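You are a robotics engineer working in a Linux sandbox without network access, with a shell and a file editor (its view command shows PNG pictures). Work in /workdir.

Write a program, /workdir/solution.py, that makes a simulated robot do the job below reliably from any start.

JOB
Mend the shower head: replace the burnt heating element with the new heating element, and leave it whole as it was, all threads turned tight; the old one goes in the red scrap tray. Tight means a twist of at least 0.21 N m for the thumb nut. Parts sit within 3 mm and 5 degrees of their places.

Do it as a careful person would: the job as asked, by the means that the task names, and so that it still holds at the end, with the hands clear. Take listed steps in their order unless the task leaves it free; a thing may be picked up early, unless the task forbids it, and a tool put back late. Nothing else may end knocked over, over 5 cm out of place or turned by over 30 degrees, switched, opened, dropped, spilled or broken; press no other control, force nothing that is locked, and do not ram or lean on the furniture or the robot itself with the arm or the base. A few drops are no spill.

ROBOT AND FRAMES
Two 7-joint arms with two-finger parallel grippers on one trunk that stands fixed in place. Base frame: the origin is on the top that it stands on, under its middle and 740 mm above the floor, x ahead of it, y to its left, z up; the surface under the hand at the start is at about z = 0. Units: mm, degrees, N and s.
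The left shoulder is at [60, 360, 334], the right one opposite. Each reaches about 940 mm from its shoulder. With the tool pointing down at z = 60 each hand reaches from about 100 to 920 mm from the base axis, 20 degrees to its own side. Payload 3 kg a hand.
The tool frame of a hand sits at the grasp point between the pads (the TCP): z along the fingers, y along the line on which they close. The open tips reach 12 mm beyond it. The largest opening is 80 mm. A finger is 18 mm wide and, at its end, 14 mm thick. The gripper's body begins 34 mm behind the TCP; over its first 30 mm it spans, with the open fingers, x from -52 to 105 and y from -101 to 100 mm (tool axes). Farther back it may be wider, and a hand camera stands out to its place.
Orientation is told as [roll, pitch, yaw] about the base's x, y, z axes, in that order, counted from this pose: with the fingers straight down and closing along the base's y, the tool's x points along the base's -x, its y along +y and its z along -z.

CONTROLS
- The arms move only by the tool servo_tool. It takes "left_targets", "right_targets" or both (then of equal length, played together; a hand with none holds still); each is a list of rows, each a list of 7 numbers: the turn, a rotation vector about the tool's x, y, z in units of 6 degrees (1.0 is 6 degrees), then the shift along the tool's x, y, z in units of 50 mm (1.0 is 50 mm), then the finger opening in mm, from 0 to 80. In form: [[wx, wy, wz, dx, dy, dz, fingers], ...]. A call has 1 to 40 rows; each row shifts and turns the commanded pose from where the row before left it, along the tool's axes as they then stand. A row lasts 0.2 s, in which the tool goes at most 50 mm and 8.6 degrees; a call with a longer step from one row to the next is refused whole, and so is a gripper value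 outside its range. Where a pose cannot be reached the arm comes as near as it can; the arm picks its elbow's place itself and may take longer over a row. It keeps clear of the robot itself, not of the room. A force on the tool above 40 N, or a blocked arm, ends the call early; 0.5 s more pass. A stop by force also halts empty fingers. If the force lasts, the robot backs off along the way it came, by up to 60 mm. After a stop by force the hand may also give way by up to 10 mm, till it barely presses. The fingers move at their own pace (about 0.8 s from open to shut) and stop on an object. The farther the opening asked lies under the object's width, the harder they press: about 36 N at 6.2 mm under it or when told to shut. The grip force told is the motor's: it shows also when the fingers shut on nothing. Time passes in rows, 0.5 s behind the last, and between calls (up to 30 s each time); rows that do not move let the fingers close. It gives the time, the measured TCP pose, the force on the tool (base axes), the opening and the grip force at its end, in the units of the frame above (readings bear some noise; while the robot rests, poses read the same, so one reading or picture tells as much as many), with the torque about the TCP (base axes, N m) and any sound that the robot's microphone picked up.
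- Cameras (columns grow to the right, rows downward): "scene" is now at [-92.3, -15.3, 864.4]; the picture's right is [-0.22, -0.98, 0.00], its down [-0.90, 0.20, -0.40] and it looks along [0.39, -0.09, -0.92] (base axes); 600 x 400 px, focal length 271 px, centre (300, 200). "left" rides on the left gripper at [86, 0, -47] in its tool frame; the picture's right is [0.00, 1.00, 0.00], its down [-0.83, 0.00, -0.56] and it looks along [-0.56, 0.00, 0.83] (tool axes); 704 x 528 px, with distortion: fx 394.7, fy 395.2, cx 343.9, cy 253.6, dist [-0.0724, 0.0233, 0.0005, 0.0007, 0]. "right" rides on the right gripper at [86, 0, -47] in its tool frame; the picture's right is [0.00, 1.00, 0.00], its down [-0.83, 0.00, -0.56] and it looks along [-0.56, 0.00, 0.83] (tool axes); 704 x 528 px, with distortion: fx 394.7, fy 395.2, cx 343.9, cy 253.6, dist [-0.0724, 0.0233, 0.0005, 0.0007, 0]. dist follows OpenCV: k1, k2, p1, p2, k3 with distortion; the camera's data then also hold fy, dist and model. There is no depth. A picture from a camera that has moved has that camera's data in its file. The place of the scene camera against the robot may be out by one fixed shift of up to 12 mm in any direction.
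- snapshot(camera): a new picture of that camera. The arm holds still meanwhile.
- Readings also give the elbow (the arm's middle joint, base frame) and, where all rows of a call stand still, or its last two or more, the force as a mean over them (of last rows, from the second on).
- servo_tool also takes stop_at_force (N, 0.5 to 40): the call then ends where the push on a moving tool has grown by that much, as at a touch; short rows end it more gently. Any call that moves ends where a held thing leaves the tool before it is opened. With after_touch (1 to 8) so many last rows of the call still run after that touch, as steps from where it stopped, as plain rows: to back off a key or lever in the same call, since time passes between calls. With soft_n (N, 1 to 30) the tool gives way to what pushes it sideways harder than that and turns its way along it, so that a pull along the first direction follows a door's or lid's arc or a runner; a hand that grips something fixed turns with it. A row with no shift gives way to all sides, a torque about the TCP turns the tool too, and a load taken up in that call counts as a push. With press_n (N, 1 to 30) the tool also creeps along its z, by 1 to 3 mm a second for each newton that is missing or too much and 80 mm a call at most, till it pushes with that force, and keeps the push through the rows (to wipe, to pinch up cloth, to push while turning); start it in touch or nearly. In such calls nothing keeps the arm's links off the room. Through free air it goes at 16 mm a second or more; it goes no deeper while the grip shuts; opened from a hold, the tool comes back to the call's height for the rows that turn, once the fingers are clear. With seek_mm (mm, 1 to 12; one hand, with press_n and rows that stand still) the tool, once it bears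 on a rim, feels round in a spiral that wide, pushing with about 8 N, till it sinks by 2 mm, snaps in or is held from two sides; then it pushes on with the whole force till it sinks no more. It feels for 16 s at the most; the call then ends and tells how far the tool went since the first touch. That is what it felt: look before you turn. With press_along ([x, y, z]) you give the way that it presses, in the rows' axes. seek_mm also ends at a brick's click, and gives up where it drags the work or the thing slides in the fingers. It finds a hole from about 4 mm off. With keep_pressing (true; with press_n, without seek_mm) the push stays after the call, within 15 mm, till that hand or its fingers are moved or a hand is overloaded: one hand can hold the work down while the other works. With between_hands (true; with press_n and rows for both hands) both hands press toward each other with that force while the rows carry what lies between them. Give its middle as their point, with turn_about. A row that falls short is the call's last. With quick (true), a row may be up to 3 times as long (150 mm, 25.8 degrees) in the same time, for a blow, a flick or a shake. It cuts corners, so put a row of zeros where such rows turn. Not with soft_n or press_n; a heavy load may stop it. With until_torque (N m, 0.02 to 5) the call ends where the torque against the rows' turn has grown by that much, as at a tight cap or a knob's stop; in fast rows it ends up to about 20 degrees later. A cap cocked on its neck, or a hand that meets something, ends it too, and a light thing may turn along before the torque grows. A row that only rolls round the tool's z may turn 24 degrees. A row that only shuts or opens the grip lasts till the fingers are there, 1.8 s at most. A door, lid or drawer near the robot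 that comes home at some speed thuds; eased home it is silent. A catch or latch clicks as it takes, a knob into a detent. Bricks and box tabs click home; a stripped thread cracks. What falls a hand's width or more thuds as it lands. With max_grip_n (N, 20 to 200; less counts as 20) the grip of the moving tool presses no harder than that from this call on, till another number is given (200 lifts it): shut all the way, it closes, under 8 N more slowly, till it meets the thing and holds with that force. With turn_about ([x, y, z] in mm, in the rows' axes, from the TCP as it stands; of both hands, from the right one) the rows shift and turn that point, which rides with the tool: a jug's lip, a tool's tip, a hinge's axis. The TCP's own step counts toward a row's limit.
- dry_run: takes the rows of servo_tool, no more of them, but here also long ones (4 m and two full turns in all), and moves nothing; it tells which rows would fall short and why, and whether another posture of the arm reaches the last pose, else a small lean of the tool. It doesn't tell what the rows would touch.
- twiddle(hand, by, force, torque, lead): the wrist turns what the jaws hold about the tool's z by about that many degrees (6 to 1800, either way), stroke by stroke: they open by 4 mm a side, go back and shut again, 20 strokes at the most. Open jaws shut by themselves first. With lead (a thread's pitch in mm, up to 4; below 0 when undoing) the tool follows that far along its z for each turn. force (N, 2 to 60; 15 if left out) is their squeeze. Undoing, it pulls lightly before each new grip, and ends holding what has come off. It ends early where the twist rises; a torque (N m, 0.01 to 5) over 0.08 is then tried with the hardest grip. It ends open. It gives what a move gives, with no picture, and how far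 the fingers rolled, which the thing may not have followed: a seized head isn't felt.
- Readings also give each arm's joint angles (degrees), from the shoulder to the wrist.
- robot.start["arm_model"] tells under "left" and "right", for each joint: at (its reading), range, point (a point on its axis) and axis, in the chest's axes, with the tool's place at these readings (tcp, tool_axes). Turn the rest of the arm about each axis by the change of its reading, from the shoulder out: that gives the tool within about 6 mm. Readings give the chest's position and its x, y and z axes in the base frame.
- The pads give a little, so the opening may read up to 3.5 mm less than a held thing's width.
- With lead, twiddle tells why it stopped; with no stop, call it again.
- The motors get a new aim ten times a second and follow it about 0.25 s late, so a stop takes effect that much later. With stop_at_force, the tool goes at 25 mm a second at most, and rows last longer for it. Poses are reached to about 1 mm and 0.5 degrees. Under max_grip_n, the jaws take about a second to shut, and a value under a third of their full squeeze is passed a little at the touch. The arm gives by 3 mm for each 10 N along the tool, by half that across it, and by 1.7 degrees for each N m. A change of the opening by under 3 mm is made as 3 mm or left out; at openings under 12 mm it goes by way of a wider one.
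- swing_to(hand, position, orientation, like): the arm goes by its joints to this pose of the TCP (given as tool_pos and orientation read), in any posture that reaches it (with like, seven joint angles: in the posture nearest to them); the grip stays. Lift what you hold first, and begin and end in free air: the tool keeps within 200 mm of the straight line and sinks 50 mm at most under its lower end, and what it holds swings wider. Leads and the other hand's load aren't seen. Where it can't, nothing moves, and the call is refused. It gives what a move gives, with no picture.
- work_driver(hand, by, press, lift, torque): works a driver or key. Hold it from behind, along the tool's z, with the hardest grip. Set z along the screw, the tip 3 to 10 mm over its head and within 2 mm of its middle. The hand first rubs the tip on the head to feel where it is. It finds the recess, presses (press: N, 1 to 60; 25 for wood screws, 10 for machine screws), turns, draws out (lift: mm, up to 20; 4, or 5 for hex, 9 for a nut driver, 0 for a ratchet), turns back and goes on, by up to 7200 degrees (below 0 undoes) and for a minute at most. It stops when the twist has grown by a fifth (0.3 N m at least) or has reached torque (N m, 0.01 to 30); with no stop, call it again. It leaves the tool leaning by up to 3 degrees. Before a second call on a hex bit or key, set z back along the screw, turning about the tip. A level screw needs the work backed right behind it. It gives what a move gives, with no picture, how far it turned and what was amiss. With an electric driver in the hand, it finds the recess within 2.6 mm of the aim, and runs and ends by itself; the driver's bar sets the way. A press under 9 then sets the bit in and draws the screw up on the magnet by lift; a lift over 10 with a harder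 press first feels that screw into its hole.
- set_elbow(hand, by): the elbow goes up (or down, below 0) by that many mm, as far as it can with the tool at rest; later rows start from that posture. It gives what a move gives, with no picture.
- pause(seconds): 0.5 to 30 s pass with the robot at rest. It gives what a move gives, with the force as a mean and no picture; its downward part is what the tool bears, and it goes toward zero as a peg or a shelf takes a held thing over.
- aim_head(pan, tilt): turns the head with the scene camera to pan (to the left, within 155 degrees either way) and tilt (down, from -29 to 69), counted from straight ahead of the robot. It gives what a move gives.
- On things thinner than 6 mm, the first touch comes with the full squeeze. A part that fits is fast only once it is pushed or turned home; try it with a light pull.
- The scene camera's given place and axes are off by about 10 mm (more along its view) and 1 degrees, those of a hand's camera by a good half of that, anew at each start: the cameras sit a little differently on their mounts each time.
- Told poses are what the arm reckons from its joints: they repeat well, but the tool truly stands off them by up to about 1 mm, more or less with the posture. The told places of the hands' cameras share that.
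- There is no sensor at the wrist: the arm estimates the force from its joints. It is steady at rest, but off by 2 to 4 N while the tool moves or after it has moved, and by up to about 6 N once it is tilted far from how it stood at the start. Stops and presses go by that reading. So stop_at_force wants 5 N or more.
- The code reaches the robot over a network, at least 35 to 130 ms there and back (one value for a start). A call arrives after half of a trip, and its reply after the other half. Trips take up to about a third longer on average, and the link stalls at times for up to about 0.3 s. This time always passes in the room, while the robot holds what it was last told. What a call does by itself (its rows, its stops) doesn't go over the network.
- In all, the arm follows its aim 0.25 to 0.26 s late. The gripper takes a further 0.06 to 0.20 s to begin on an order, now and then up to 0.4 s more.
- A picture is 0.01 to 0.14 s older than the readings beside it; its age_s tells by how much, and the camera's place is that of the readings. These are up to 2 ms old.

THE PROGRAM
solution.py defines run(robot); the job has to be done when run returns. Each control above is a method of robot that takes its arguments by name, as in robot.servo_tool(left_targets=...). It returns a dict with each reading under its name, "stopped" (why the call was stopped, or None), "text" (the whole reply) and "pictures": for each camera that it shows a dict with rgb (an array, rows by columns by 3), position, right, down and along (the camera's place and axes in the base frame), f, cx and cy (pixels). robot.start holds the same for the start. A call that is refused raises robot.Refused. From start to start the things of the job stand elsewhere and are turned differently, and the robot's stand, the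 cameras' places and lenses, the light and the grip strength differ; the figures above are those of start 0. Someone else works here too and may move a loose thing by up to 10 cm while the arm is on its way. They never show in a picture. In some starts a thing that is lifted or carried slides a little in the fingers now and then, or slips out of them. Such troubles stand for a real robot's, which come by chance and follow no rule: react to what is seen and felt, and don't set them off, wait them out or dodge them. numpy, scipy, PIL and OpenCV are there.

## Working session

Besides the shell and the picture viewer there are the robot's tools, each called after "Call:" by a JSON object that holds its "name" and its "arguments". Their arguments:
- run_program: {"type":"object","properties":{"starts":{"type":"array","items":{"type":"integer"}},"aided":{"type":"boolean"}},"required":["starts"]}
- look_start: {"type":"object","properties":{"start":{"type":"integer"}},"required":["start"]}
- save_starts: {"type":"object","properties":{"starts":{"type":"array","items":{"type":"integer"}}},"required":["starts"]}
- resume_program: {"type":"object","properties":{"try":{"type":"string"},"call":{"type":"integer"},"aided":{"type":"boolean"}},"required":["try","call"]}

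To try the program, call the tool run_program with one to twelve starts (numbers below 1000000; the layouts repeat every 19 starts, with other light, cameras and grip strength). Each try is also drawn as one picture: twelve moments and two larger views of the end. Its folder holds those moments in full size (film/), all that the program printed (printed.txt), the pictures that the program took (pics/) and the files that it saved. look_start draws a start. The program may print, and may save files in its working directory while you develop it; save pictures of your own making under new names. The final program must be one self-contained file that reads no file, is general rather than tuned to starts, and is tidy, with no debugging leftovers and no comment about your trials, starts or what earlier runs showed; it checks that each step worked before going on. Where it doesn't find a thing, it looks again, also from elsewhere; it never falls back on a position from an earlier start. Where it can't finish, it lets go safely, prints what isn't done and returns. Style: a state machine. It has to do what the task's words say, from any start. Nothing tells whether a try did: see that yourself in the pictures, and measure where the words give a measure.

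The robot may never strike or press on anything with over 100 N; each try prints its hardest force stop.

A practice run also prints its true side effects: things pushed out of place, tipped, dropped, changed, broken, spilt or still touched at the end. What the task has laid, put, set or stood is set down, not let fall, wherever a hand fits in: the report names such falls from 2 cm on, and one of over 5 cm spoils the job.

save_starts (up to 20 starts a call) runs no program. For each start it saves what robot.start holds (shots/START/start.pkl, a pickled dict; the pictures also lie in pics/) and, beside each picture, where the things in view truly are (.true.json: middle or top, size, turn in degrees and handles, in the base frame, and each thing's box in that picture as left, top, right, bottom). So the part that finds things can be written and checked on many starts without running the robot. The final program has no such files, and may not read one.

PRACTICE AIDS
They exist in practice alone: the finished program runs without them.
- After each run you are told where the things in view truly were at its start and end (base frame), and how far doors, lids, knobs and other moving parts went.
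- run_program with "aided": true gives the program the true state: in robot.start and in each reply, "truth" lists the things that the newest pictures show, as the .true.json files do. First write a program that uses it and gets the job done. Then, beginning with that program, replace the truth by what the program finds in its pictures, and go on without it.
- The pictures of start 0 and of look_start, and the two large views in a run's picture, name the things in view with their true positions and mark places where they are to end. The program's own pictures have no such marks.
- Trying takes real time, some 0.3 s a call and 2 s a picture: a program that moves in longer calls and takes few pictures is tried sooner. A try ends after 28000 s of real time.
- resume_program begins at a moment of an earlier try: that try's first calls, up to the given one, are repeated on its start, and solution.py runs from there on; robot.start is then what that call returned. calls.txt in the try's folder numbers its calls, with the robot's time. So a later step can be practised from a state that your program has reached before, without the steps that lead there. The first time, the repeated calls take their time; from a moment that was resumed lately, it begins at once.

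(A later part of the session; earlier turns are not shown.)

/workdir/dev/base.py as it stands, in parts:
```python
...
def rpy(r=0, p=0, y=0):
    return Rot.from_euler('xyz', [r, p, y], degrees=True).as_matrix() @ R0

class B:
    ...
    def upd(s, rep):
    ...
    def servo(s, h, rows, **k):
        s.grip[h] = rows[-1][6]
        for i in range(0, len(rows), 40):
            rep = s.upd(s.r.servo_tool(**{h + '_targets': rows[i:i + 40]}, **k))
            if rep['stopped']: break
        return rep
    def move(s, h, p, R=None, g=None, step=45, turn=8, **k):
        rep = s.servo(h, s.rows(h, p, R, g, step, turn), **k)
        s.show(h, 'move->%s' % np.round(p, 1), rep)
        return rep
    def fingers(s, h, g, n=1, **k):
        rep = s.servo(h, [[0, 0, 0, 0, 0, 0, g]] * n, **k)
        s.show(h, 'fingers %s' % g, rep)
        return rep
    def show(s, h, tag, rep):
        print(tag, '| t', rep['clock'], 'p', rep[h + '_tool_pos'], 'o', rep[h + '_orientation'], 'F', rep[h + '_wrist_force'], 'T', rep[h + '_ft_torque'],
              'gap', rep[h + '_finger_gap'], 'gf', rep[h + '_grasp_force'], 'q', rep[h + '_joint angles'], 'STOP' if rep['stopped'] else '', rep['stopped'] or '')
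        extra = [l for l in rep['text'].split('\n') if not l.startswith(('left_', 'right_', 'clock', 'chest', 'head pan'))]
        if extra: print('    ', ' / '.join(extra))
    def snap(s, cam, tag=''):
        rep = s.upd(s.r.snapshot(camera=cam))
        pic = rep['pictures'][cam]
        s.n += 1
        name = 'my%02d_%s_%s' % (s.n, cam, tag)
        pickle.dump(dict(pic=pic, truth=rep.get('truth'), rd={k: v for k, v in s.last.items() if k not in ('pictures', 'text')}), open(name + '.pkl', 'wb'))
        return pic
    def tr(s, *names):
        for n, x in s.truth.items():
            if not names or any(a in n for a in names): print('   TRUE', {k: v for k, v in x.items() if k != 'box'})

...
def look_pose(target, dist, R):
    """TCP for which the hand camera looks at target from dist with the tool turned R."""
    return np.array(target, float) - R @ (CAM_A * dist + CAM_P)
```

Call:
{"name": "run_program", "arguments": {"starts": [0], "aided": true}}

```text
start 0: the program ran to its end; ended at 19 s after 16 calls; force stops 0; side effects: none; picture: runs/002_start0/film.png
truly, at the start (base frame, mm): heating element middle [227.0, 206.0, 21.0], turned -1.0 degrees; spray head middle [270.0, 40.0, 120.0], turned -90.0 degrees; thumb nut middle [270.0, 40.0, 158.0], turned -90.0 degrees; end cap middle [270.0, 40.0, 175.0], turned -90.0 degrees; scrap top [320.0, -260.0, 4.0], turned -90.0 degrees; washer tin middle [640.0, 500.0, 159.0], turned -90.0 degrees; putty tin middle [640.0, -480.0, 146.0], turned -90.0 degrees; shower leaflet middle [619.0, 53.0, 133.0], turned -91.0 degrees
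truly, at the end (base frame, mm): heating element middle [227.0, 206.0, 21.0], turned -1.0 degrees; spray head middle [270.0, 40.0, 120.0], turned -90.0 degrees; thumb nut middle [270.0, 40.0, 158.0], turned -90.0 degrees; end cap middle [270.0, 40.0, 175.0], turned -90.0 degrees; scrap top [320.0, -260.0, 4.0], turned -90.0 degrees; putty tin middle [640.0, -480.0, 146.0], turned -90.0 degrees; shower leaflet middle [619.0, 53.0, 133.0], turned -91.0 degrees
] T [0.36, -0.29, 0.21] gap 80.0 gf 0.1 q [30.0, -48.8, -7.5, 160.6, -5.5, 68.2, -63.2]  
     left joints allow a turn about the tool's z of: [200.0, -230.0]
move->[270.  149.2 232.1] | t 14.9 p [276.6, 159.6, 241.1] o [0.3, -26.8, -89.9] F [0.3, -1.6, -1.3] T [0.32, -0.14, 0.19] gap 80.0 gf 0.1 q [-26.9, -89.4, 59.5, 173.8, 85.0, 101.6, -108.2]  
     left hand out of reach, approached as far as the arm can: row 4 (row 4: joint 4 at its end (1 is at the shoulder); short by 15.0 mm and 3.0 degrees) / left joints allow a turn about the tool's z of: [100.0, -220.0]
move->[300 280 300] | t 18.0 p [300.2, 280.4, 300.9] o [-0.2, 0.2, 0.3] F [0.3, -1.5, -1.5] T [0.2, -0.09, 0.18] gap 80.0 gf 0.0 q [-40.2, -85.0, 48.1, 164.3, 48.2, 95.8, -28.2]  
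     left joints allow a turn about the tool's z of: [280.0, -10.0]
move->[217.2 206.  114.5] | t 19.3 p [266.0, 248.9, 222.7] o [0.1, 0.2, -0.3] F [-0.6, -1.0, -0.3] T [0.24, -0.05, 0.26] gap 80.0 gf 0.1 q [-28.0, -98.7, 64.7, 173.7, 65.5, 101.5, -22.6]  
     left hand out of reach, approached as far as the arm can: row 3 (row 3: joint 2, 4 at its end (1 is at the shoulder); short by 40.0 mm and 0.0 degrees) / left joints allow a turn about the tool's z of: [180.0, -140.0]
   TRUE {'name': 'heating element', 'centre': [227.0, 206.0, 21.0], 'size': [35.0, 35.0, 42.0], 'yaw': -1.0, 'tilt': 0, 'foot_top_z': [0.0, 42.0]}
   TRUE {'name': 'spray head', 'centre': [270.0, 40.0, 120.0], 'size': [112.0, 112.0, 64.0], 'yaw': -90.0, 'tilt': 0, 'foot_top_z': [88.0, 152.0]}
   TRUE {'name': 'thumb nut', 'centre': [270.0, 40.0, 158.0], 'size': [32.0, 32.0, 12.0], 'yaw': -90.0, 'tilt': 0, 'foot_top_z': [152.0, 164.0]}
   TRUE {'name': 'end cap', 'centre': [270.0, 40.0, 175.0], 'size': [20.0, 20.0, 18.0], 'yaw': -90.0, 'tilt': 0, 'foot_top_z': [166.0, 184.0]}
   TRUE {'name': 'scrap', 'top': [320.0, -260.0, 4.0], 'size': [114.0, 94.0], 'yaw': -90.0}
   TRUE {'name': 'washer tin', 'centre': [640.0, 500.0, 159.0], 'size': [58.0, 58.0, 85.0], 'yaw': -90.0, 'tilt': 0, 'foot_top_z': [116.0, 201.0]}
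   TRUE {'name': 'putty tin', 'centre': [640.0, -480.0, 146.0], 'size': [64.0, 64.0, 60.0], 'yaw': -90.0, 'tilt': 0, 'foot_top_z': [116.0, 176.0]}
   TRUE {'name': 'shower leaflet', 'centre': [619.0, 53.0, 133.0], 'size': [420.0, 193.0, 265.0], 'yaw': -91.0, 'tilt': 0, 'foot_top_z': [0.0, 265.0]}
   TRUE {'name': 'red scrap tray', 'centre': [320.0, -260.0, 14.0], 'size': [120.0, 100.0, 28.0], 'yaw': -90.0, 'tilt': 0, 'foot_top_z': [0.0, 28.0]}
```

```bash
cd /workdir; ls -R runs/002_start0; cat runs/002_start0/printed.txt | cut -c1-400 | head -60; cat runs/002_start0/calls.txt | cut -c1-200
```

```text
runs/002_start0:
calls.txt
film
film.png
my01_left_leaf.pkl
my02_left_leaf.pkl
my03_left_head.pkl
my04_left_side.pkl
my05_left_el.pkl
pics
printed.txt
solution.py

runs/002_start0/film:
00_0s.png
01_0s.png
02_6s.png
03_6s.png
04_6s.png
05_12s.png
06_12s.png
07_18s.png
08_18s.png
09_18s.png
10_19s.png
11_19s.png

runs/002_start0/pics:
000_left.json
000_left.png
000_right.json
000_right.png
000_scene.json
000_scene.png
003_left.json
003_left.png
004_left.json
004_left.png
007_left.json
007_left.png
008_left.json
008_left.png
011_left.json
011_left.png
015_left.json
015_left.png
019_left.json
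019_left.png
[{'name': 'heating element', 'centre': [227.0, 206.0, 21.0], 'size': [35.0, 35.0, 42.0], 'yaw': -1.0, 'tilt': 0, 'foot_top_z': [0.0, 42.0]}, {'name': 'spray head', 'centre': [270.0, 40.0, 120.0], 'size': [112.0, 112.0, 64.0], 'yaw': -90.0, 'tilt': 0, 'foot_top_z': [88.0, 152.0]}, {'name': 'thumb nut', 'centre': [270.0, 40.0, 158.0], 'size': [32.0, 32.0, 12.0], 'yaw': -90.0, 'tilt': 0, 'foot_top_z'
['Refused', 'start']
move->[ 450 -350  450] | t 2.0 p [450.8, -349.3, 449.8] o [0.0, 0.0, -0.1] F [0.1, 0.6, -1.7] T [-0.03, 0.1, 0.09] gap 80.0 gf 0.1 q [1.5, -30.5, 0.1, 131.4, 0.0, 79.2, 1.6]  
     right joints allow a turn about the tool's z of: [180.0, -270.0]
move->[515.1 150.  281.2] | t 3.7 p [514.9, 150.1, 281.4] o [0.1, -24.8, -0.1] F [0.7, 0.1, 0.4] T [0.08, 0.01, 0.07] gap 80.0 gf 0.0 q [3.0, -12.6, 22.7, 147.7, -15.6, 22.4, 39.5]  
     left joints allow a turn about the tool's z of: [260.0, -130.0]
dict_keys(['stopped', 'text', 'taken', 'truth', 'pictures'])
taken
move->[515.1 -40.  281.2] | t 5.7 p [514.8, -40.8, 281.6] o [-0.3, -25.1, 0.3] F [-0.4, -1.0, -1.0] T [0.32, -0.04, -0.11] gap 80.0 gf 0.1 q [8.3, 7.9, 36.2, 123.2, -37.4, 37.2, 71.3]  
     left joints allow a turn about the tool's z of: [290.0, -50.0]
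dict_keys(['stopped', 'text', 'taken', 'truth', 'pictures'])
taken
move->[400 100 400] | t 7.6 p [400.8, 100.0, 400.2] o [0.0, -0.3, 0.1] F [0.2, -2.8, 0.3] T [0.35, -0.14, 0.18] gap 80.0 gf 0.1 q [9.5, -25.9, 24.1, 132.6, 10.7, 71.3, 28.2]  
     left joints allow a turn about the tool's z of: [250.0, -120.0]
move->[243.3  40.  288.2] | t 9.2 p [242.2, 41.5, 288.7] o [0.5, 0.1, -0.2] F [0.8, -1.6, -0.5] T [0.31, 0.07, 0.07] gap 80.0 gf 0.2 q [22.6, -35.6, 36.8, 153.1, 23.6, 59.4, 41.1]  
     left joints allow a turn about the tool's z of: [320.0, -100.0]
move->[330 250 330] | t 12.3 p [330.9, 250.1, 328.6] o [-0.4, -0.4, -90.2] F [-1.6, -1.2, 0.0] T [0.36, -0.29, 0.21] gap 80.0 gf 0.1 q [30.0, -48.8, -7.5, 160.6, -5.5, 68.2, -63.2]  
     left joints allow a turn about the tool's z of: [200.0, -230.0]
move->[270.  149.2 232.1] | t 14.9 p [276.6, 159.6, 241.1] o [0.3, -26.8, -89.9] F [0.3, -1.6, -1.3] T [0.32, -0.14, 0.19] gap 80.0 gf 0.1 q [-26.9, -89.4, 59.5, 173.8, 85.0, 101.6, -108.2]  
     left hand out of reach, approached as far as the arm can: row 4 (row 4: joint 4 at its end (1 is at the shoulder); short by 15.0 mm and 3.0 degrees) / left joints allow a turn about the tool's z of: [100.0, -220.0]
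move->[300 280 300] | t 18.0 p [300.2, 280.4, 300.9] o [-0.2, 0.2, 0.3] F [0.3, -1.5, -1.5] T [0.2, -0.09, 0.18] gap 80.0 gf 0.0 q [-40.2, -85.0, 48.1, 164.3, 48.2, 95.8, -28.2]  
     left joints allow a turn about the tool's z of: [280.0, -10.0]
move->[217.2 206.  114.5] | t 19.3 p [266.0, 248.9, 222.7] o [0.1, 0.2, -0.3] F [-0.6, -1.0, -0.3] T [0.24, -0.05, 0.26] gap 80.0 gf 0.1 q [-28.0, -98.7, 64.7, 173.7, 65.5, 101.5, -22.6]  
     left hand out of reach, approached as far as the arm can: row 3 (row 3: joint 2, 4 at its end (1 is at the shoulder); short by 40.0 mm and 0.0 degrees) / left joints allow a turn about the tool's z of: [180.0, -140.0]
   TRUE {'name': 'heating element', 'centre': [227.0, 206.0, 21.0], 'size': [35.0, 35.0, 42.0], 'yaw': -1.0, 'tilt': 0, 'foot_top_z': [0.0, 42.0]}
   TRUE {'name': 'spray head', 'centre': [270.0, 40.0, 120.0], 'size': [112.0, 112.0, 64.0], 'yaw': -90.0, 'tilt': 0, 'foot_top_z': [88.0, 152.0]}
   TRUE {'name': 'thumb nut', 'centre': [270.0, 40.0, 158.0], 'size': [32.0, 32.0, 12.0], 'yaw': -90.0, 'tilt': 0, 'foot_top_z': [152.0, 164.0]}
   TRUE {'name': 'end cap', 'centre': [270.0, 40.0, 175.0], 'size': [20.0, 20.0, 18.0], 'yaw': -90.0, 'tilt': 0, 'foot_top_z': [166.0, 184.0]}
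   TRUE {'name': 'scrap', 'top': [320.0, -260.0, 4.0], 'size': [114.0, 94.0], 'yaw': -90.0}
   TRUE {'name': 'washer tin', 'centre': [640.0, 500.0, 159.0], 'size': [58.0, 58.0, 85.0], 'yaw': -90.0, 'tilt': 0, 'foot_top_z': [116.0, 201.0]}
   TRUE {'name': 'putty tin', 'centre': [640.0, -480.0, 146.0], 'size': [64.0, 64.0, 60.0], 'yaw': -90.0, 'tilt': 0, 'foot_top_z': [116.0, 176.0]}
   TRUE {'name': 'shower leaflet', 'centre': [619.0, 53.0, 133.0], 'size': [420.0, 193.0, 265.0], 'yaw': -91.0, 'tilt': 0, 'foot_top_z': [0.0, 265.0]}
   TRUE {'name': 'red scrap tray', 'centre': [320.0, -260.0, 14.0], 'size': [120.0, 100.0, 28.0], 'yaw': -90.0, 'tilt': 0, 'foot_top_z': [0.0, 28.0]}
1 2.0 s servo_tool
2 3.7 s servo_tool
3 3.8 s snapshot
4 4.0 s snapshot
5 5.7 s servo_tool
6 5.8 s snapshot
7 6.0 s snapshot
8 7.6 s servo_tool
9 9.2 s servo_tool
10 9.3 s snapshot
11 12.3 s servo_tool
12 14.9 s servo_tool
13 15.0 s snapshot
14 18.0 s servo_tool
15 19.3 s servo_tool
16 19.4 s snapshot
```

View /workdir/runs/002_start0/film.png

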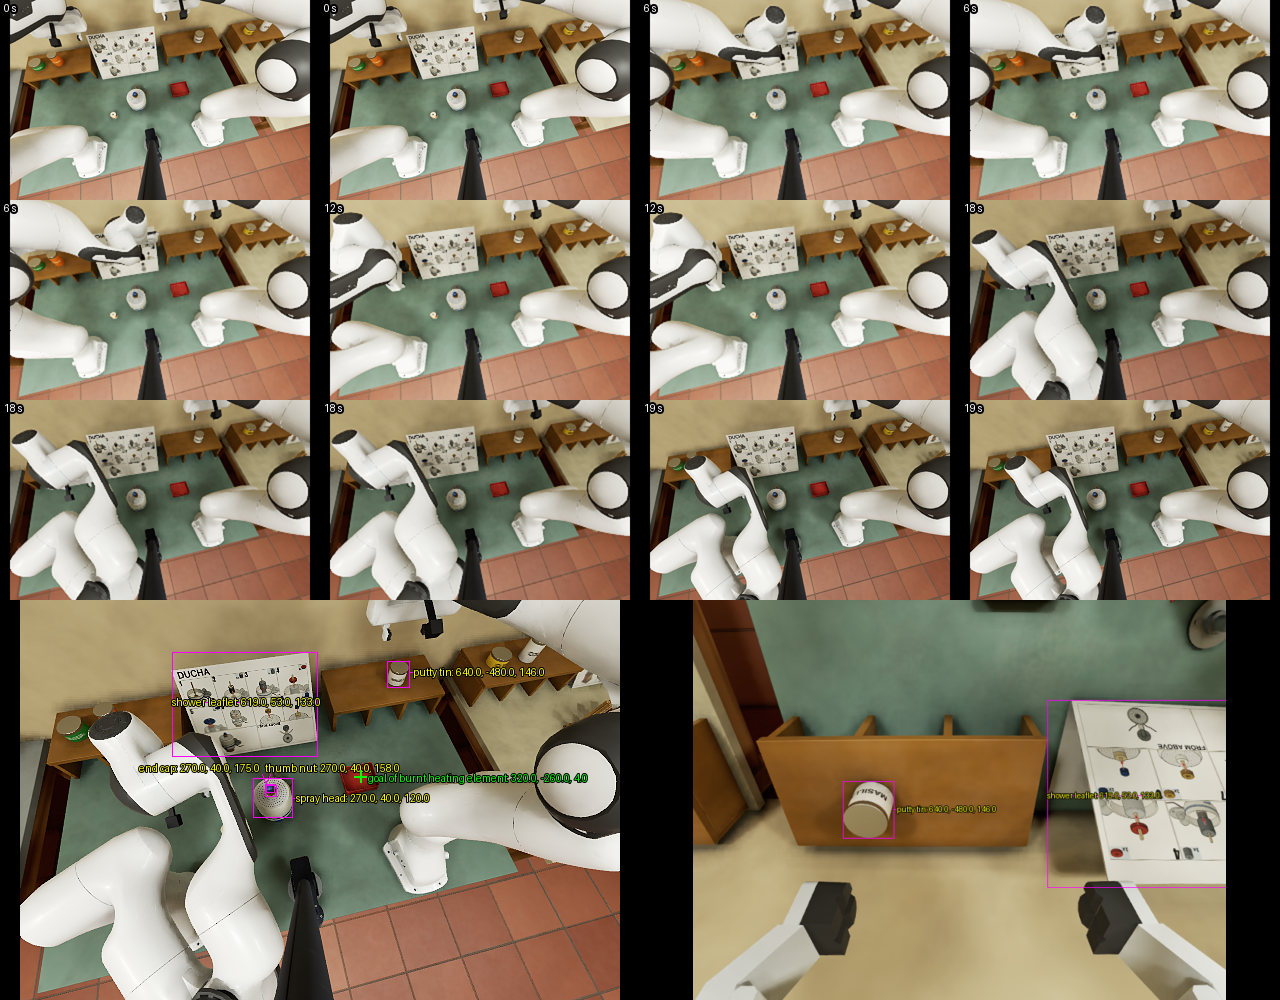

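```bash
cd /workdir; python3 -c "
import cv2, numpy as np
a=[cv2.rotate(cv2.imread(f'runs/002_start0/pics/{n}_left.png'),cv2.ROTATE_180) for n in ('004','008')]
cv2.imwrite('view/a.png',cv2.resize(np.hstack(a),None,fx=1.4,fy=1.4,interpolation=cv2.INTER_CUBIC))
a=[cv2.rotate(cv2.imread(f'runs/002_start0/pics/{n}_left.png'),cv2.ROTATE_180) for n in ('011','015')]
cv2.imwrite('view/b.png',cv2.resize(np.hstack(a),None,fx=1.4,fy=1.4,interpolation=cv2.INTER_CUBIC))
"
```

```text
(no output)
```

View /workdir/view/a.png

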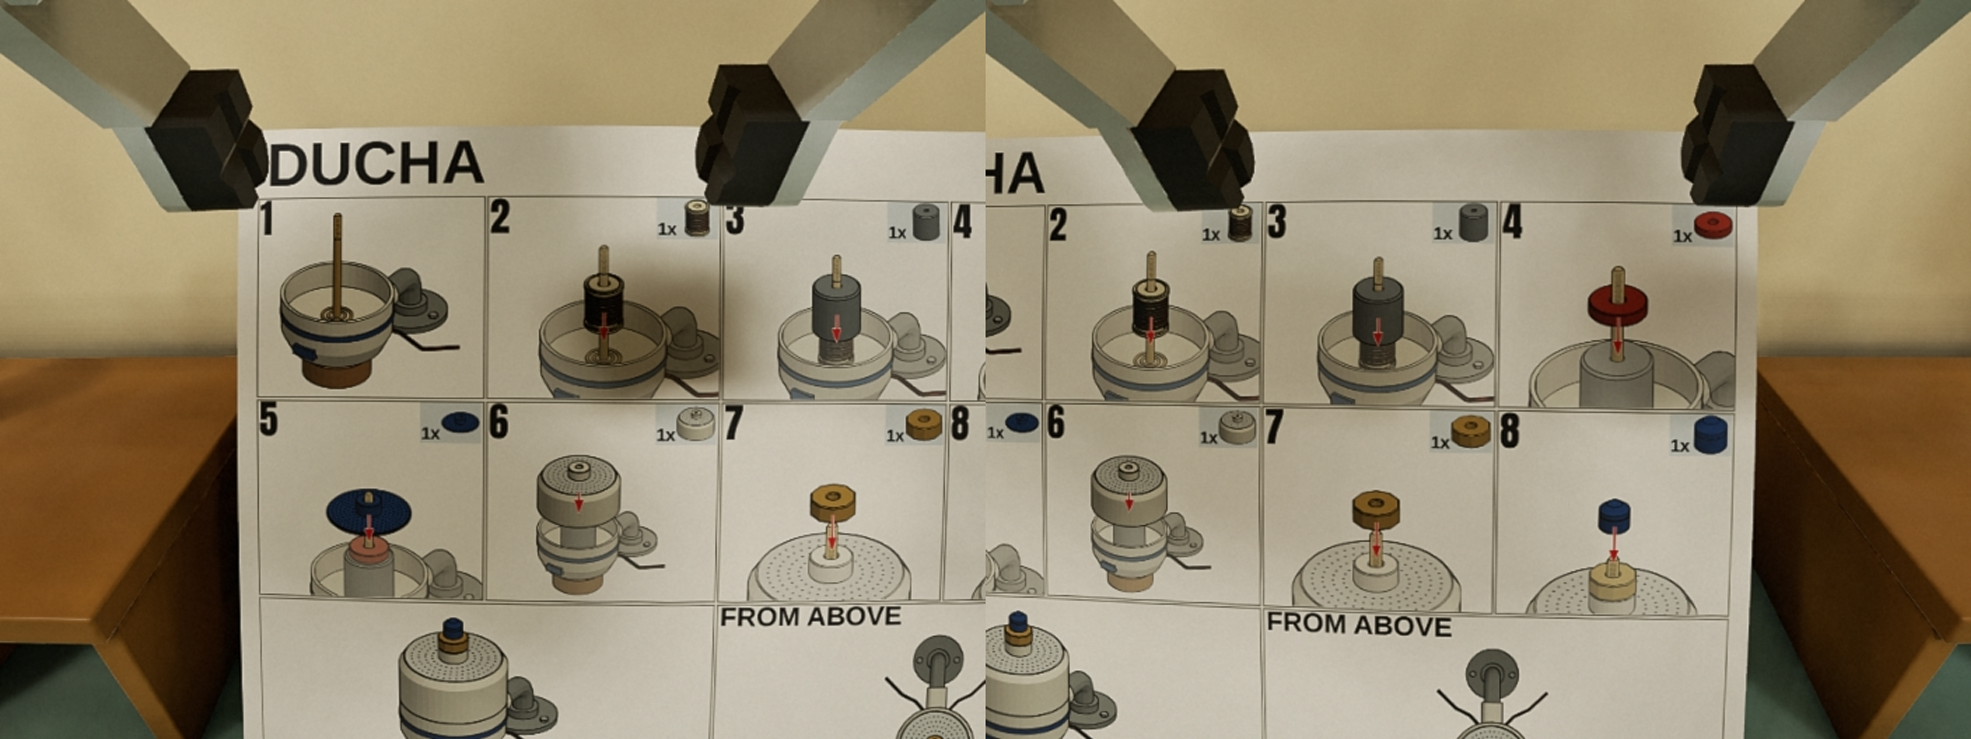

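View /workdir/view/b.png

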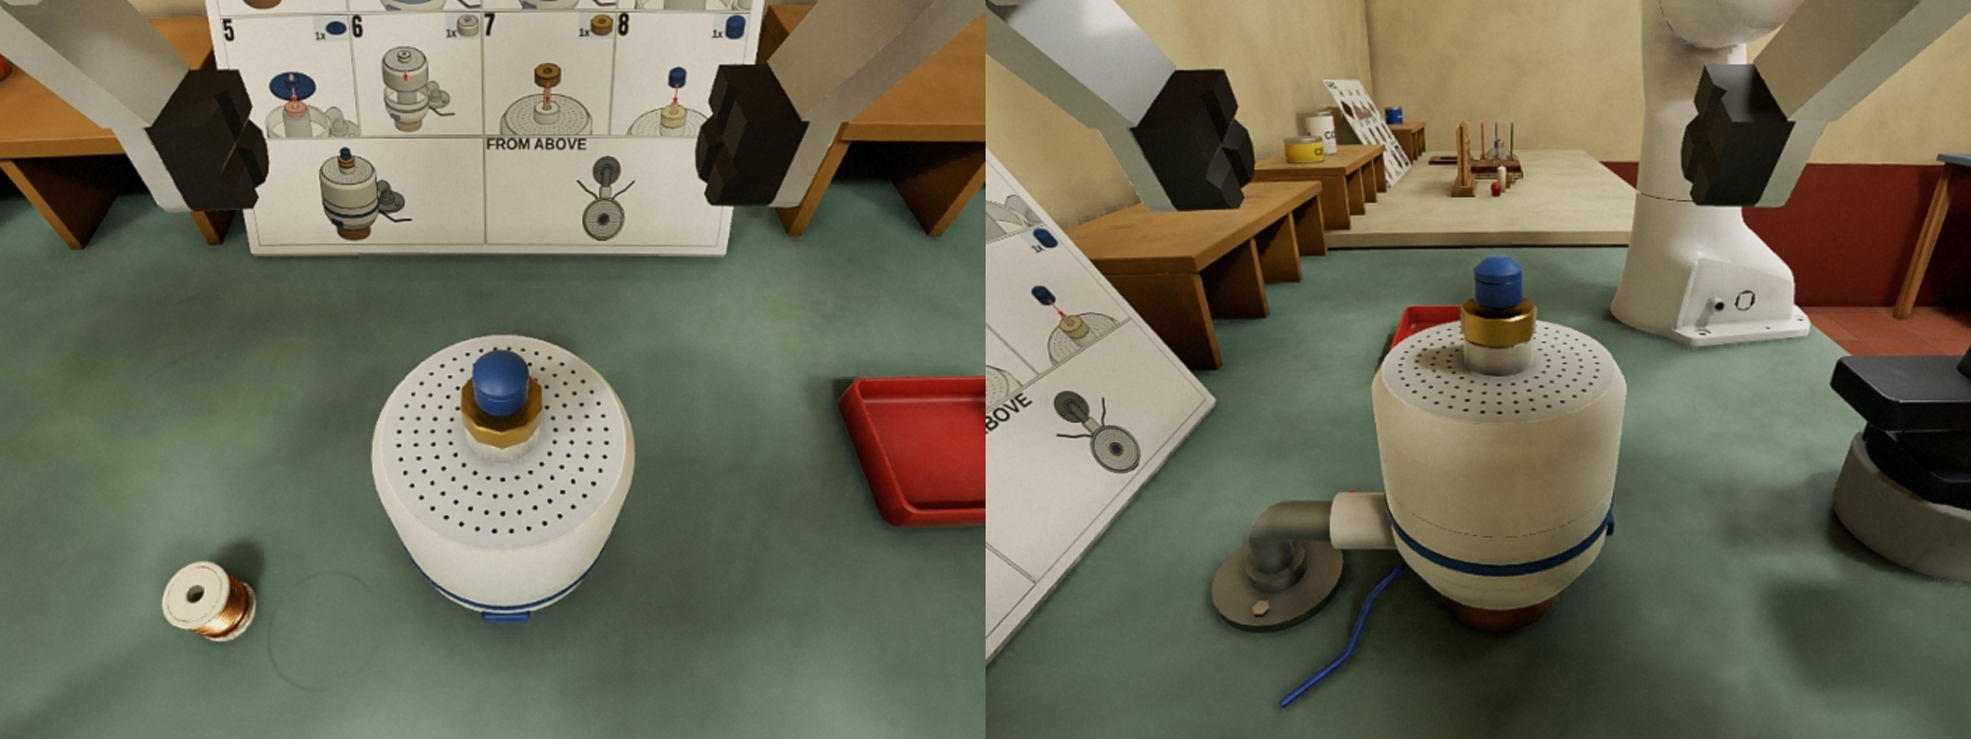

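```bash
cd /workdir; cat > dev/e2.py <<'EOF'
def run(robot):
    b = B(robot)
    H = np.array([270., 40, 0])
    # look at the left hand with the right camera
    b.move('left', [400, 120, 330], rpy(0,0,0), g=40)
    R = rpy(0, -56, 90)
    b.move('right', [400, -200, 380], rpy(0,0,60))
    b.move('right', look_pose([380, 120, 370], 290, R), R)
    b.snap('right', 'hand')
    b.move('left', [400, 120, 330], rpy(0,0,90), g=40)
    b.snap('right', 'hand2')
    b.move('left', [400, 120, 330], rpy(0,0,0), g=40)
    R = rpy(0, -45, 90)
    b.move('right', look_pose(H + [0,0,160], 260, R), R)
    b.move('left', H + [0,0,230], rpy(), g=40)
    b.snap('left', 'over')
    b.move('left', H + [0,0,179], rpy(), g=40, step=10)
    b.snap('left', 'at')
    b.snap('right', 'at')
    b.fingers('left', 0, max_grip_n=40)
    b.snap('left', 'grip')
    for k in range(6):
        rep = b.servo('left', [[0,0,0,0,0,-1/50,0]]*2+[[0,0,0,0,0,0,0]]*2)
        b.show('left', 'pull', rep)
        if abs(rep['left_wrist_force'][2]) > 18: break
    b.snap('right', 'pulled')
    b.tr('cap','nut')
EOF
cat dev/base.py dev/e2.py > solution.py
```

```text
(no output)
```

Call:
{"name": "run_program", "arguments": {"starts": [0], "aided": true}}

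```text
start 0: the program ran to its end; ended at 29 s after 22 calls; force stops 0; side effects: du cap is still touched; picture: runs/003_start0/film.png
truly, at the start (base frame, mm): heating element middle [227.0, 206.0, 21.0], turned -1.0 degrees; spray head middle [270.0, 40.0, 120.0], turned -90.0 degrees; thumb nut middle [270.0, 40.0, 158.0], turned -90.0 degrees; end cap middle [270.0, 40.0, 175.0], turned -90.0 degrees; scrap top [320.0, -260.0, 4.0], turned -90.0 degrees; washer tin middle [640.0, 500.0, 159.0], turned -90.0 degrees; putty tin middle [640.0, -480.0, 146.0], turned -90.0 degrees; shower leaflet middle [619.0, 53.0, 133.0], turned -91.0 degrees
truly, at the end (base frame, mm): heating element middle [227.0, 206.0, 21.0], turned -1.0 degrees; spray head middle [270.0, 40.0, 120.0], turned -90.0 degrees; thumb nut middle [270.0, 40.0, 158.0], turned -90.0 degrees; end cap middle [270.0, 39.0, 187.0], turned -90.0 degrees; scrap top [320.0, -260.0, 4.0], turned -90.0 degrees; red scrap tray middle [320.0, -260.0, 14.0], turned -90.0 degrees; shower leaflet middle [619.0, 53.0, 133.0], turned -91.0 degrees
degrees) / right joints allow a turn about the tool's z of: [230.0, -90.0]
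move->[270.  40. 230.] | t 17.3 p [269.3, 40.2, 229.4] o [0.5, -0.3, 0.4] F [0.0, -0.6, 1.0] T [0.14, 0.08, 0.21] gap 40.0 gf 0.0 q [25.8, -22.9, 32.8, 155.8, 16.5, 45.2, 45.0]  
     left joints allow a turn about the tool's z of: [270.0, -110.0]
move->[270.  40. 179.] | t 19.2 p [270.4, 39.7, 179.0] o [0.0, 0.5, -0.2] F [0.6, -0.7, 0.4] T [0.18, 0.04, 0.32] gap 40.0 gf 0.1 q [24.1, -14.3, 34.9, 158.0, 15.0, 35.0, 45.6]  
     left joints allow a turn about the tool's z of: [270.0, -100.0]
fingers 0 | t 20.7 p [270.5, 40.0, 179.3] o [0.1, 0.5, -0.2] F [0.5, 3.5, 1.3] T [0.14, -0.07, 0.31] gap 19.2 gf 35.7 q [24.1, -14.4, 34.9, 158.1, 15.0, 35.1, 45.6]  
     left joints allow a turn about the tool's z of: [270.0, -100.0]
pull | t 22.2 p [270.5, 40.0, 179.3] o [0.1, 0.5, -0.2] F [2.1, 1.8, -4.3] T [0.1, -0.1, 0.32] gap 19.2 gf 36.1 q [24.1, -14.4, 34.9, 158.1, 15.0, 35.1, 45.6]  
     left joints allow a turn about the tool's z of: [270.0, -100.0]
pull | t 23.6 p [270.5, 39.5, 183.4] o [0.0, 0.4, -0.2] F [1.5, -1.1, 0.9] T [0.41, -0.04, 0.18] gap 19.2 gf 35.9 q [24.4, -15.1, 34.7, 157.8, 15.3, 35.9, 45.4]  
     left joints allow a turn about the tool's z of: [270.0, -100.0] / heard: pop
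pull | t 25.0 p [270.6, 39.4, 185.2] o [0.0, 0.4, -0.2] F [1.1, -1.2, -0.7] T [0.19, -0.01, 0.14] gap 19.2 gf 35.5 q [24.5, -15.5, 34.5, 157.8, 15.4, 36.3, 45.2]  
     left joints allow a turn about the tool's z of: [270.0, -100.0]
pull | t 26.4 p [270.5, 39.5, 187.3] o [0.0, 0.4, -0.2] F [0.9, -0.4, 0.9] T [0.13, 0.01, 0.15] gap 19.2 gf 35.9 q [24.6, -15.8, 34.4, 157.7, 15.6, 36.7, 45.1]  
     left joints allow a turn about the tool's z of: [270.0, -100.0]
pull | t 27.8 p [270.4, 39.7, 189.1] o [0.0, 0.4, -0.2] F [0.8, -0.2, -1.2] T [0.16, -0.08, 0.18] gap 19.2 gf 35.6 q [24.7, -16.2, 34.3, 157.6, 15.7, 37.1, 45.0]  
     left joints allow a turn about the tool's z of: [270.0, -100.0]
pull | t 29.2 p [270.6, 39.6, 191.1] o [0.0, 0.4, -0.2] F [0.2, -1.2, -0.7] T [0.22, -0.11, 0.13] gap 19.2 gf 35.8 q [24.8, -16.5, 34.2, 157.6, 15.8, 37.5, 44.9]  
     left joints allow a turn about the tool's z of: [270.0, -100.0]
   TRUE {'name': 'thumb nut', 'centre': [270.0, 40.0, 158.0], 'size': [32.0, 32.0, 12.0], 'yaw': -90.0, 'tilt': 0, 'foot_top_z': [152.0, 164.0]}
   TRUE {'name': 'end cap', 'centre': [270.0, 39.0, 187.0], 'size': [20.0, 20.0, 18.0], 'yaw': -90.0, 'tilt': 0, 'foot_top_z': [178.0, 196.0]}
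```

```bash
cd /workdir; cat > dev/m.py <<'EOF'
#!/usr/bin/env python3
"""mosaic: m.py out cols scale file...   (pkl or png; hand pictures are turned upright)"""
import sys, pickle, cv2, numpy as np, os
out, cols, sc = sys.argv[1], int(sys.argv[2]), float(sys.argv[3])
ims=[]
for f in sys.argv[4:]:
    crop=None
    if '@' in f: f,c=f.split('@'); crop=[int(v) for v in c.split(',')]
    if f.endswith('.pkl'): im=np.ascontiguousarray(pickle.load(open(f,'rb'))['pic']['rgb'][:,:,::-1])
    else: im=cv2.imread(f)
    if im.shape[1]==704: im=cv2.rotate(im,cv2.ROTATE_180)
    if crop: im=im[crop[1]:crop[3],crop[0]:crop[2]]
    im=cv2.resize(im,None,fx=sc,fy=sc,interpolation=cv2.INTER_CUBIC if sc>1 else cv2.INTER_AREA)
    cv2.putText(im,os.path.basename(f)[:-4],(4,14),0,0.45,(255,255,0),1)
    ims.append(im)
h=max(i.shape[0] for i in ims); w=max(i.shape[1] for i in ims)
ims=[cv2.copyMakeBorder(i,0,h-i.shape[0],0,w-i.shape[1],0) for i in ims]
while len(ims)%cols: ims.append(np.zeros_like(ims[0]))
cv2.imwrite('/workdir/view/'+out+'.png',np.vstack([np.hstack(ims[i:i+cols]) for i in range(0,len(ims),cols)]))
EOF
chmod +x dev/m.py; dev/m.py a 3 0.9 runs/003_start0/my0[1-6]*.pkl; head -12 runs/003_start0/printed.txt | cut -c1-220
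```

```text
move->[400 120 330] | t 1.6 p [399.2, 119.5, 329.6] o [0.2, 0.0, 0.1] F [-0.1, -0.3, -0.1] T [0.08, -0.1, 0.19] gap 40.0 gf 0.0 q [15.7, -23.9, 18.4, 142.6, 8.3, 60.6, 28.6]  
     left joints allow a turn about the tool's z of: [290.0, -120.0]
move->[ 400 -200  380] | t 3.8 p [399.5, -200.4, 379.5] o [-0.2, -0.1, 60.0] F [1.0, 1.1, -1.4] T [0.01, 0.04, 0.09] gap 80.0 gf 0.0 q [20.0, -32.9, 4.5, 143.4, 2.5, 69.2, -37.0]  
     right joints allow a turn about the tool's z of: [190.0, -230.0]
move->[380.  -82.9 413.6] | t 6.2 p [380.8, -82.7, 413.3] o [0.7, -56.0, 89.1] F [1.5, -3.4, -1.0] T [0.13, 0.43, 0.21] gap 80.0 gf 0.0 q [53.0, -40.0, -22.1, 154.3, 51.2, 41.5, -90.9]  
     right joints allow a turn about the tool's z of: [220.0, -190.0]
move->[400 120 330] | t 9.3 p [400.2, 119.9, 329.7] o [-0.1, -0.1, 90.3] F [1.0, -1.1, 0.3] T [0.32, 0.01, 0.04] gap 40.0 gf 0.1 q [0.1, -27.0, 32.7, 142.2, 15.9, 61.9, 112.5]  
     left joints allow a turn about the tool's z of: [360.0, -30.0]
move->[400 120 330] | t 12.4 p [400.3, 119.7, 330.1] o [-0.3, 0.0, -0.6] F [-0.4, -2.5, -0.4] T [0.38, -0.16, 0.15] gap 40.0 gf 0.0 q [16.1, -23.8, 17.8, 142.5, 8.5, 60.4, 27.8]  
     left joints allow a turn about the tool's z of: [290.0, -120.0]
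move->[ 270.  -121.4  235.9] | t 15.7 p [289.4, -114.3, 263.0] o [-0.2, -46.7, 90.5] F [0.7, -0.9, -0.4] T [-0.15, 0.38, 0.23] gap 80.0 gf 0.1 q [-10.3, -58.4, 44.0, 173.7, 90.0, 75.7, -113.9]  
     right hand out of reach, approached as far as the arm can: row 5 (row 5: joint 4 at its end (1 is at the shoulder); short by 33.0 mm and 2.0 degrees) / right joints allow a turn about the tool's z of: [230.0, -90.0]
```

View /workdir/view/a.png

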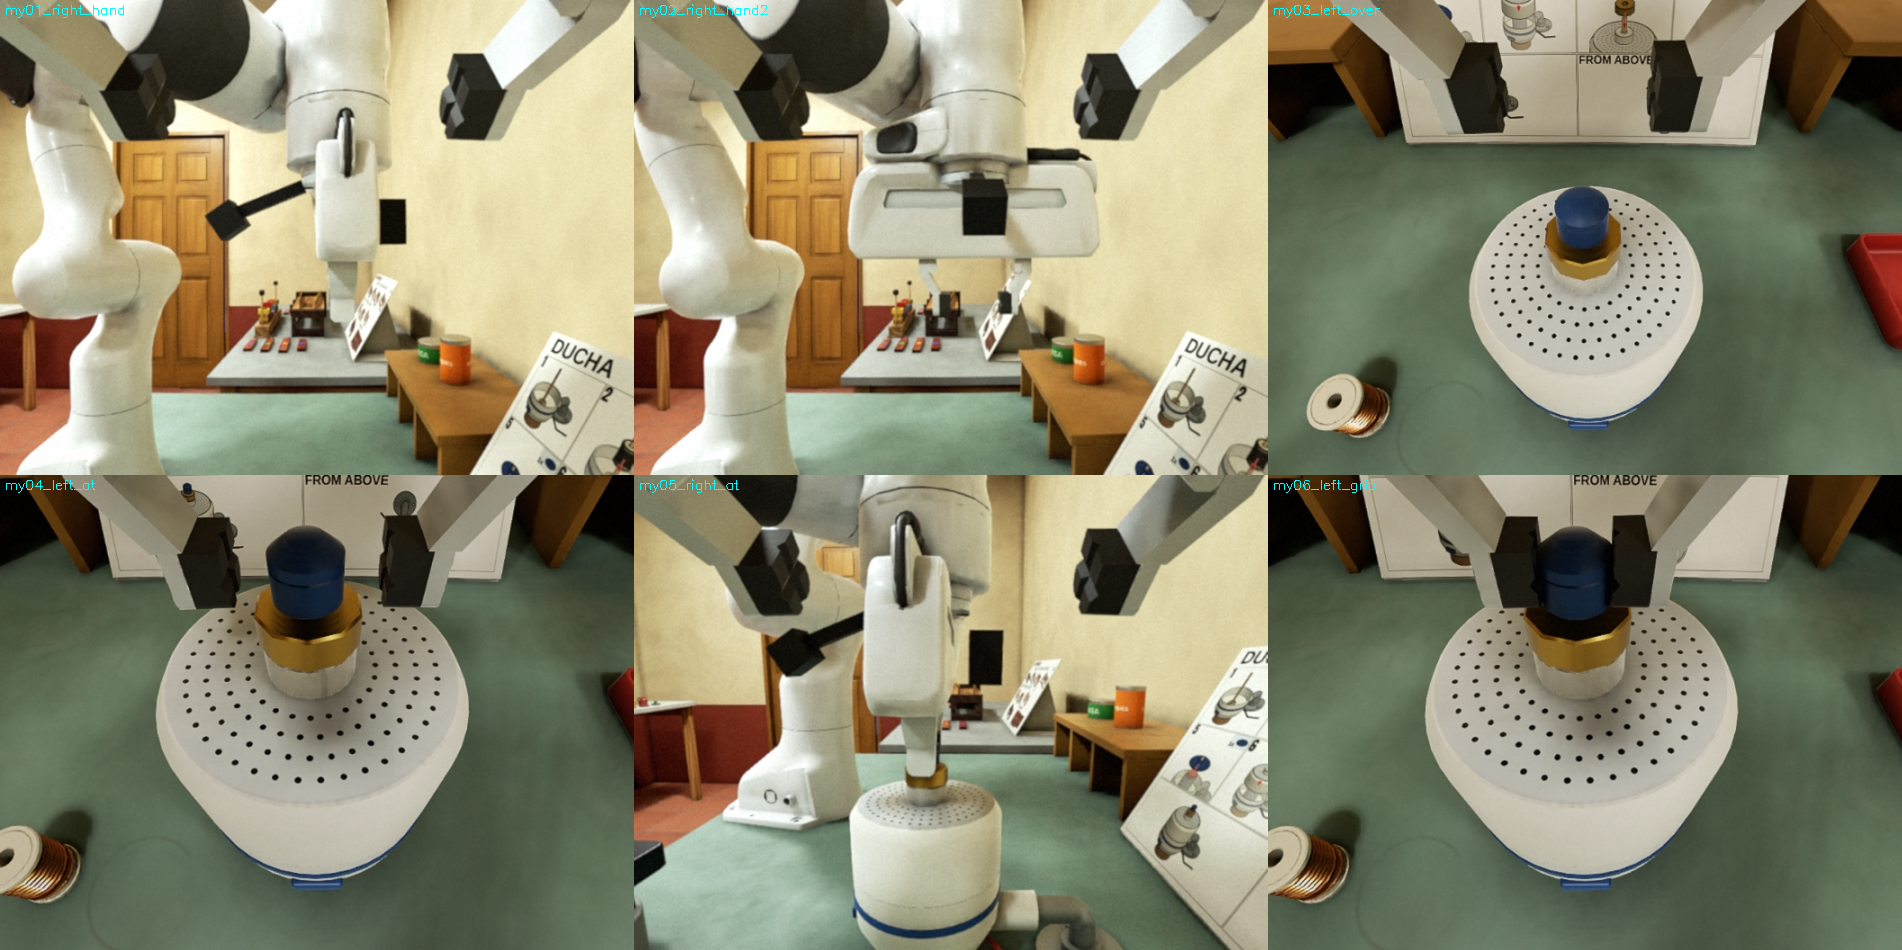

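```bash
cd /workdir; cat > dev/e3.py <<'EOF'
def run(robot):
    b = B(robot)
    H = np.array([270., 40, 0])
    b.grip['left'] = 0
    b.move('left', H + [0,0,230], rpy())
    b.snap('left', 'rod')
    b.move('left', [400, 150, 230], rpy())
    b.move('left', [400, 150, 30], rpy())
    b.move('left', [400, 150, 5], rpy(), step=5, stop_at_force=6)
    b.fingers('left', 45)
    b.move('left', [400, 150, 230], rpy())
    b.tr('cap')
    b.move('left', H + [0,0,230], rpy())
    b.snap('left', 'nut')
    b.snap('right', 'nut')
    b.move('left', H + [0,0,162], rpy(), step=15)
    for k in range(5):
        rep = b.upd(robot.twiddle(hand='left', by=-360, force=20, torque=0.6, lead=-1.5))
        b.show('left', 'twiddle', rep)
        b.snap('left', 'tw')
        b.tr('nut')
        if rep['left_grasp_force'] > 3: break
EOF
cat dev/base.py dev/e3.py > solution.py
```

```text
(no output)
```

Call:
{"name": "resume_program", "arguments": {"try": "003_start0", "call": 22, "aided": true}}

```text
start 0: the program ran to its end; ended at 213 s after 21 calls; force stops 0; side effects: none; picture: runs/004_start0/film.png
truly, at the start (base frame, mm): heating element middle [227.0, 206.0, 21.0], turned -1.0 degrees; spray head middle [270.0, 40.0, 120.0], turned -90.0 degrees; thumb nut middle [270.0, 40.0, 158.0], turned -90.0 degrees; end cap middle [270.0, 40.0, 175.0], turned -90.0 degrees; scrap top [320.0, -260.0, 4.0], turned -90.0 degrees; washer tin middle [640.0, 500.0, 159.0], turned -90.0 degrees; putty tin middle [640.0, -480.0, 146.0], turned -90.0 degrees; shower leaflet middle [619.0, 53.0, 133.0], turned -91.0 degrees
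truly, at the end (base frame, mm): heating element middle [227.0, 206.0, 21.0], turned -1.0 degrees; spray head middle [270.0, 40.0, 120.0], turned -64.0 degrees; thumb nut middle [270.0, 40.0, 164.0], turned -112.0 degrees; end cap middle [400.0, 149.0, 9.0], turned -90.0 degrees; scrap top [320.0, -260.0, 4.0], turned -90.0 degrees; red scrap tray middle [320.0, -260.0, 14.0], turned -90.0 degrees; shower leaflet middle [619.0, 53.0, 133.0], turned -91.0 degrees
53.1, 10.1, 43.8, 24.2]  
     left joints allow a turn about the tool's z of: [250.0, -130.0]
   TRUE {'name': 'end cap', 'centre': [400.0, 149.0, 9.0], 'size': [20.0, 20.0, 18.0], 'yaw': -90.0, 'tilt': 0, 'foot_top_z': [0.0, 18.0]}
move->[270.  40. 230.] | t 39.3 p [269.5, 40.9, 229.9] o [0.1, 0.0, 0.0] F [1.0, 1.5, -0.4] T [-0.01, 0.19, 0.15] gap 45.1 gf 0.0 q [22.6, -23.9, 35.9, 155.9, 19.3, 45.6, 42.3]  
     left joints allow a turn about the tool's z of: [270.0, -110.0]
move->[270.  40. 162.] | t 41.2 p [270.3, 39.9, 162.0] o [-0.1, 0.2, 0.0] F [0.5, -0.5, 0.4] T [0.15, 0.07, 0.22] gap 45.1 gf 0.0 q [19.1, -11.8, 40.3, 158.6, 15.1, 31.4, 45.8]  
     left joints allow a turn about the tool's z of: [260.0, -100.0]
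twiddle | t 76.2 p [270.5, 40.1, 163.0] o [-0.2, 0.3, -0.3] F [-0.8, 0.0, -0.1] T [0.19, 0.03, 0.08] gap 49.4 gf 0.1 q [18.5, -12.2, 41.0, 158.7, 16.1, 31.5, 44.8]  
     fingers rolled: -360.0 / strokes: 3
   TRUE {'name': 'thumb nut', 'centre': [270.0, 40.0, 159.0], 'size': [32.0, 32.0, 12.0], 'yaw': -113.0, 'tilt': 0, 'foot_top_z': [153.0, 165.0]}
twiddle | t 110.6 p [270.0, 40.3, 163.7] o [-0.3, -0.1, -0.1] F [0.7, -1.0, -1.5] T [0.17, -0.01, 0.07] gap 45.4 gf 0.1 q [20.6, -12.2, 39.0, 158.9, 15.0, 31.1, 45.9]  
     fingers rolled: -360.0 / strokes: 3
   TRUE {'name': 'thumb nut', 'centre': [270.0, 40.0, 160.0], 'size': [32.0, 32.0, 12.0], 'yaw': -113.0, 'tilt': 0, 'foot_top_z': [154.0, 166.0]}
twiddle | t 145.0 p [270.1, 40.2, 164.7] o [-0.3, -0.5, 0.3] F [-1.8, -0.7, 1.8] T [0.21, -0.17, 0.11] gap 45.4 gf 0.1 q [20.0, -12.5, 39.7, 159.0, 15.0, 31.1, 46.4]  
     fingers rolled: -360.0 / strokes: 3
   TRUE {'name': 'thumb nut', 'centre': [270.0, 40.0, 162.0], 'size': [32.0, 32.0, 12.0], 'yaw': -112.0, 'tilt': 0, 'foot_top_z': [156.0, 168.0]}
twiddle | t 179.6 p [270.2, 40.0, 165.7] o [0.3, -0.8, 0.5] F [-0.7, -1.3, 0.3] T [0.25, -0.11, 0.02] gap 45.4 gf 0.1 q [18.6, -12.9, 41.2, 158.8, 14.6, 31.6, 47.1]  
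     fingers rolled: -360.0 / strokes: 3
   TRUE {'name': 'thumb nut', 'centre': [270.0, 40.0, 163.0], 'size': [32.0, 32.0, 12.0], 'yaw': -112.0, 'tilt': 0, 'foot_top_z': [157.0, 169.0]}
twiddle | t 213.0 p [270.1, 40.1, 166.8] o [0.5, -1.0, 0.7] F [0.9, -1.3, 0.2] T [0.15, 0.14, 0.14] gap 45.4 gf 0.0 q [18.7, -13.1, 41.2, 158.7, 14.2, 32.0, 47.8]  
     fingers rolled: -360.0 / strokes: 3
   TRUE {'name': 'thumb nut', 'centre': [270.0, 40.0, 164.0], 'size': [32.0, 32.0, 12.0], 'yaw': -112.0, 'tilt': 0, 'foot_top_z': [158.0, 170.0]}
```

```bash
cd /workdir; ls runs/004_start0; dev/m.py a 4 1.6 runs/004_start0/my01*.pkl@220,60,500,360 runs/004_start0/my02*.pkl@220,60,500,360 runs/004_start0/my03*.pkl@220,200,500,500 runs/004_start0/my08*.pkl@220,0,500,300; head -12 runs/004_start0/printed.txt | cut -c1-200; tail -22 runs/004_start0/calls.txt
```

```text
calls.txt
film
film.png
my01_left_rod.pkl
my02_left_nut.pkl
my03_right_nut.pkl
my04_left_tw.pkl
my05_left_tw.pkl
my06_left_tw.pkl
my07_left_tw.pkl
my08_left_tw.pkl
pics
printed.txt
solution.py
move->[270.  40. 230.] | t 30.2 p [269.3, 39.8, 229.7] o [-0.1, 0.0, -0.2] F [-1.4, -1.5, -1.7] T [0.17, -0.04, 0.23] gap 19.2 gf 36.1 q [26.2, -23.0, 32.3, 156.0, 17.2, 45.0, 43.8]  
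     left joints allow a turn about the tool's z of: [270.0, -110.0]
move->[400 150 230] | t 31.9 p [400.6, 151.3, 229.7] o [-0.1, -0.1, 0.1] F [0.3, -2.0, 0.1] T [0.15, -0.01, 0.11] gap 19.2 gf 35.8 q [13.6, -17.5, 18.5, 153.5, 8.0, 43.4, 25.7]  
     left joints allow a turn about the tool's z of: [250.0, -130.0]
move->[400 150  30] | t 33.5 p [399.4, 149.6, 30.6] o [-0.1, -0.1, 0.1] F [-0.3, -0.1, 1.1] T [0.14, -0.12, 0.07] gap 19.2 gf 35.9 q [17.9, 19.1, 9.2, 153.2, -20.8, 8.3, 47.3]  
     left joints allow a turn about the tool's z of: [290.0, -140.0]
move->[400 150   5] | t 35.3 p [400.4, 149.6, 13.2] o [-0.1, -0.1, 0.1] F [-1.3, -1.3, -0.2] T [0.26, -0.14, 0.1] gap 19.2 gf 35.9 q [20.8, 22.7, 5.9, 151.9, -22.5, 5.8, 48.8] STOP stopped in row 6 (l
     left joints allow a turn about the tool's z of: [290.0, -140.0] / stopped in row 6 (left hand): the force on the tool changed by as much as was asked; the commanded pose now lies on the row's lin
fingers 45 | t 36.3 p [400.4, 149.6, 13.1] o [-0.1, -0.1, 0.1] F [-1.4, -1.2, -0.6] T [0.25, -0.13, 0.1] gap 45.1 gf 0.2 q [20.8, 22.7, 5.9, 151.9, -22.6, 5.8, 48.8]  
     left joints allow a turn about the tool's z of: [290.0, -140.0]
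move->[400 150 230] | t 37.9 p [400.0, 149.3, 230.0] o [-0.1, 0.1, 0.0] F [-0.6, -2.2, -1.6] T [0.31, -0.07, 0.31] gap 45.1 gf 0.0 q [9.8, -17.8, 22.7, 153.1, 10.1, 43.8, 24.2]  
     left joints allow a turn about the tool's z of: [250.0, -130.0]
22 29.4 s snapshot
23 30.2 s servo_tool
24 30.3 s snapshot
25 31.9 s servo_tool
26 33.5 s servo_tool
27 35.3 s servo_tool
28 36.3 s servo_tool
29 37.9 s servo_tool
30 39.3 s servo_tool
31 39.4 s snapshot
32 39.5 s snapshot
33 41.2 s servo_tool
34 76.2 s twiddle
35 76.3 s snapshot
36 110.6 s twiddle
37 110.7 s snapshot
38 145.0 s twiddle
39 145.1 s snapshot
40 179.6 s twiddle
41 179.7 s snapshot
42 213.0 s twiddle
43 213.1 s snapshotTraceback (most recent call last):
  File "/workdir/dev/m.py", line 9, in <module>
    if f.endswith('.pkl'): im=np.ascontiguousarray(pickle.load(open(f,'rb'))['pic']['rgb'][:,:,::-1])
                                                               ~~~~^^^^^^^^
FileNotFoundError: [Errno 2] No such file or directory: 'runs/004_start0/my01*.pkl'
```

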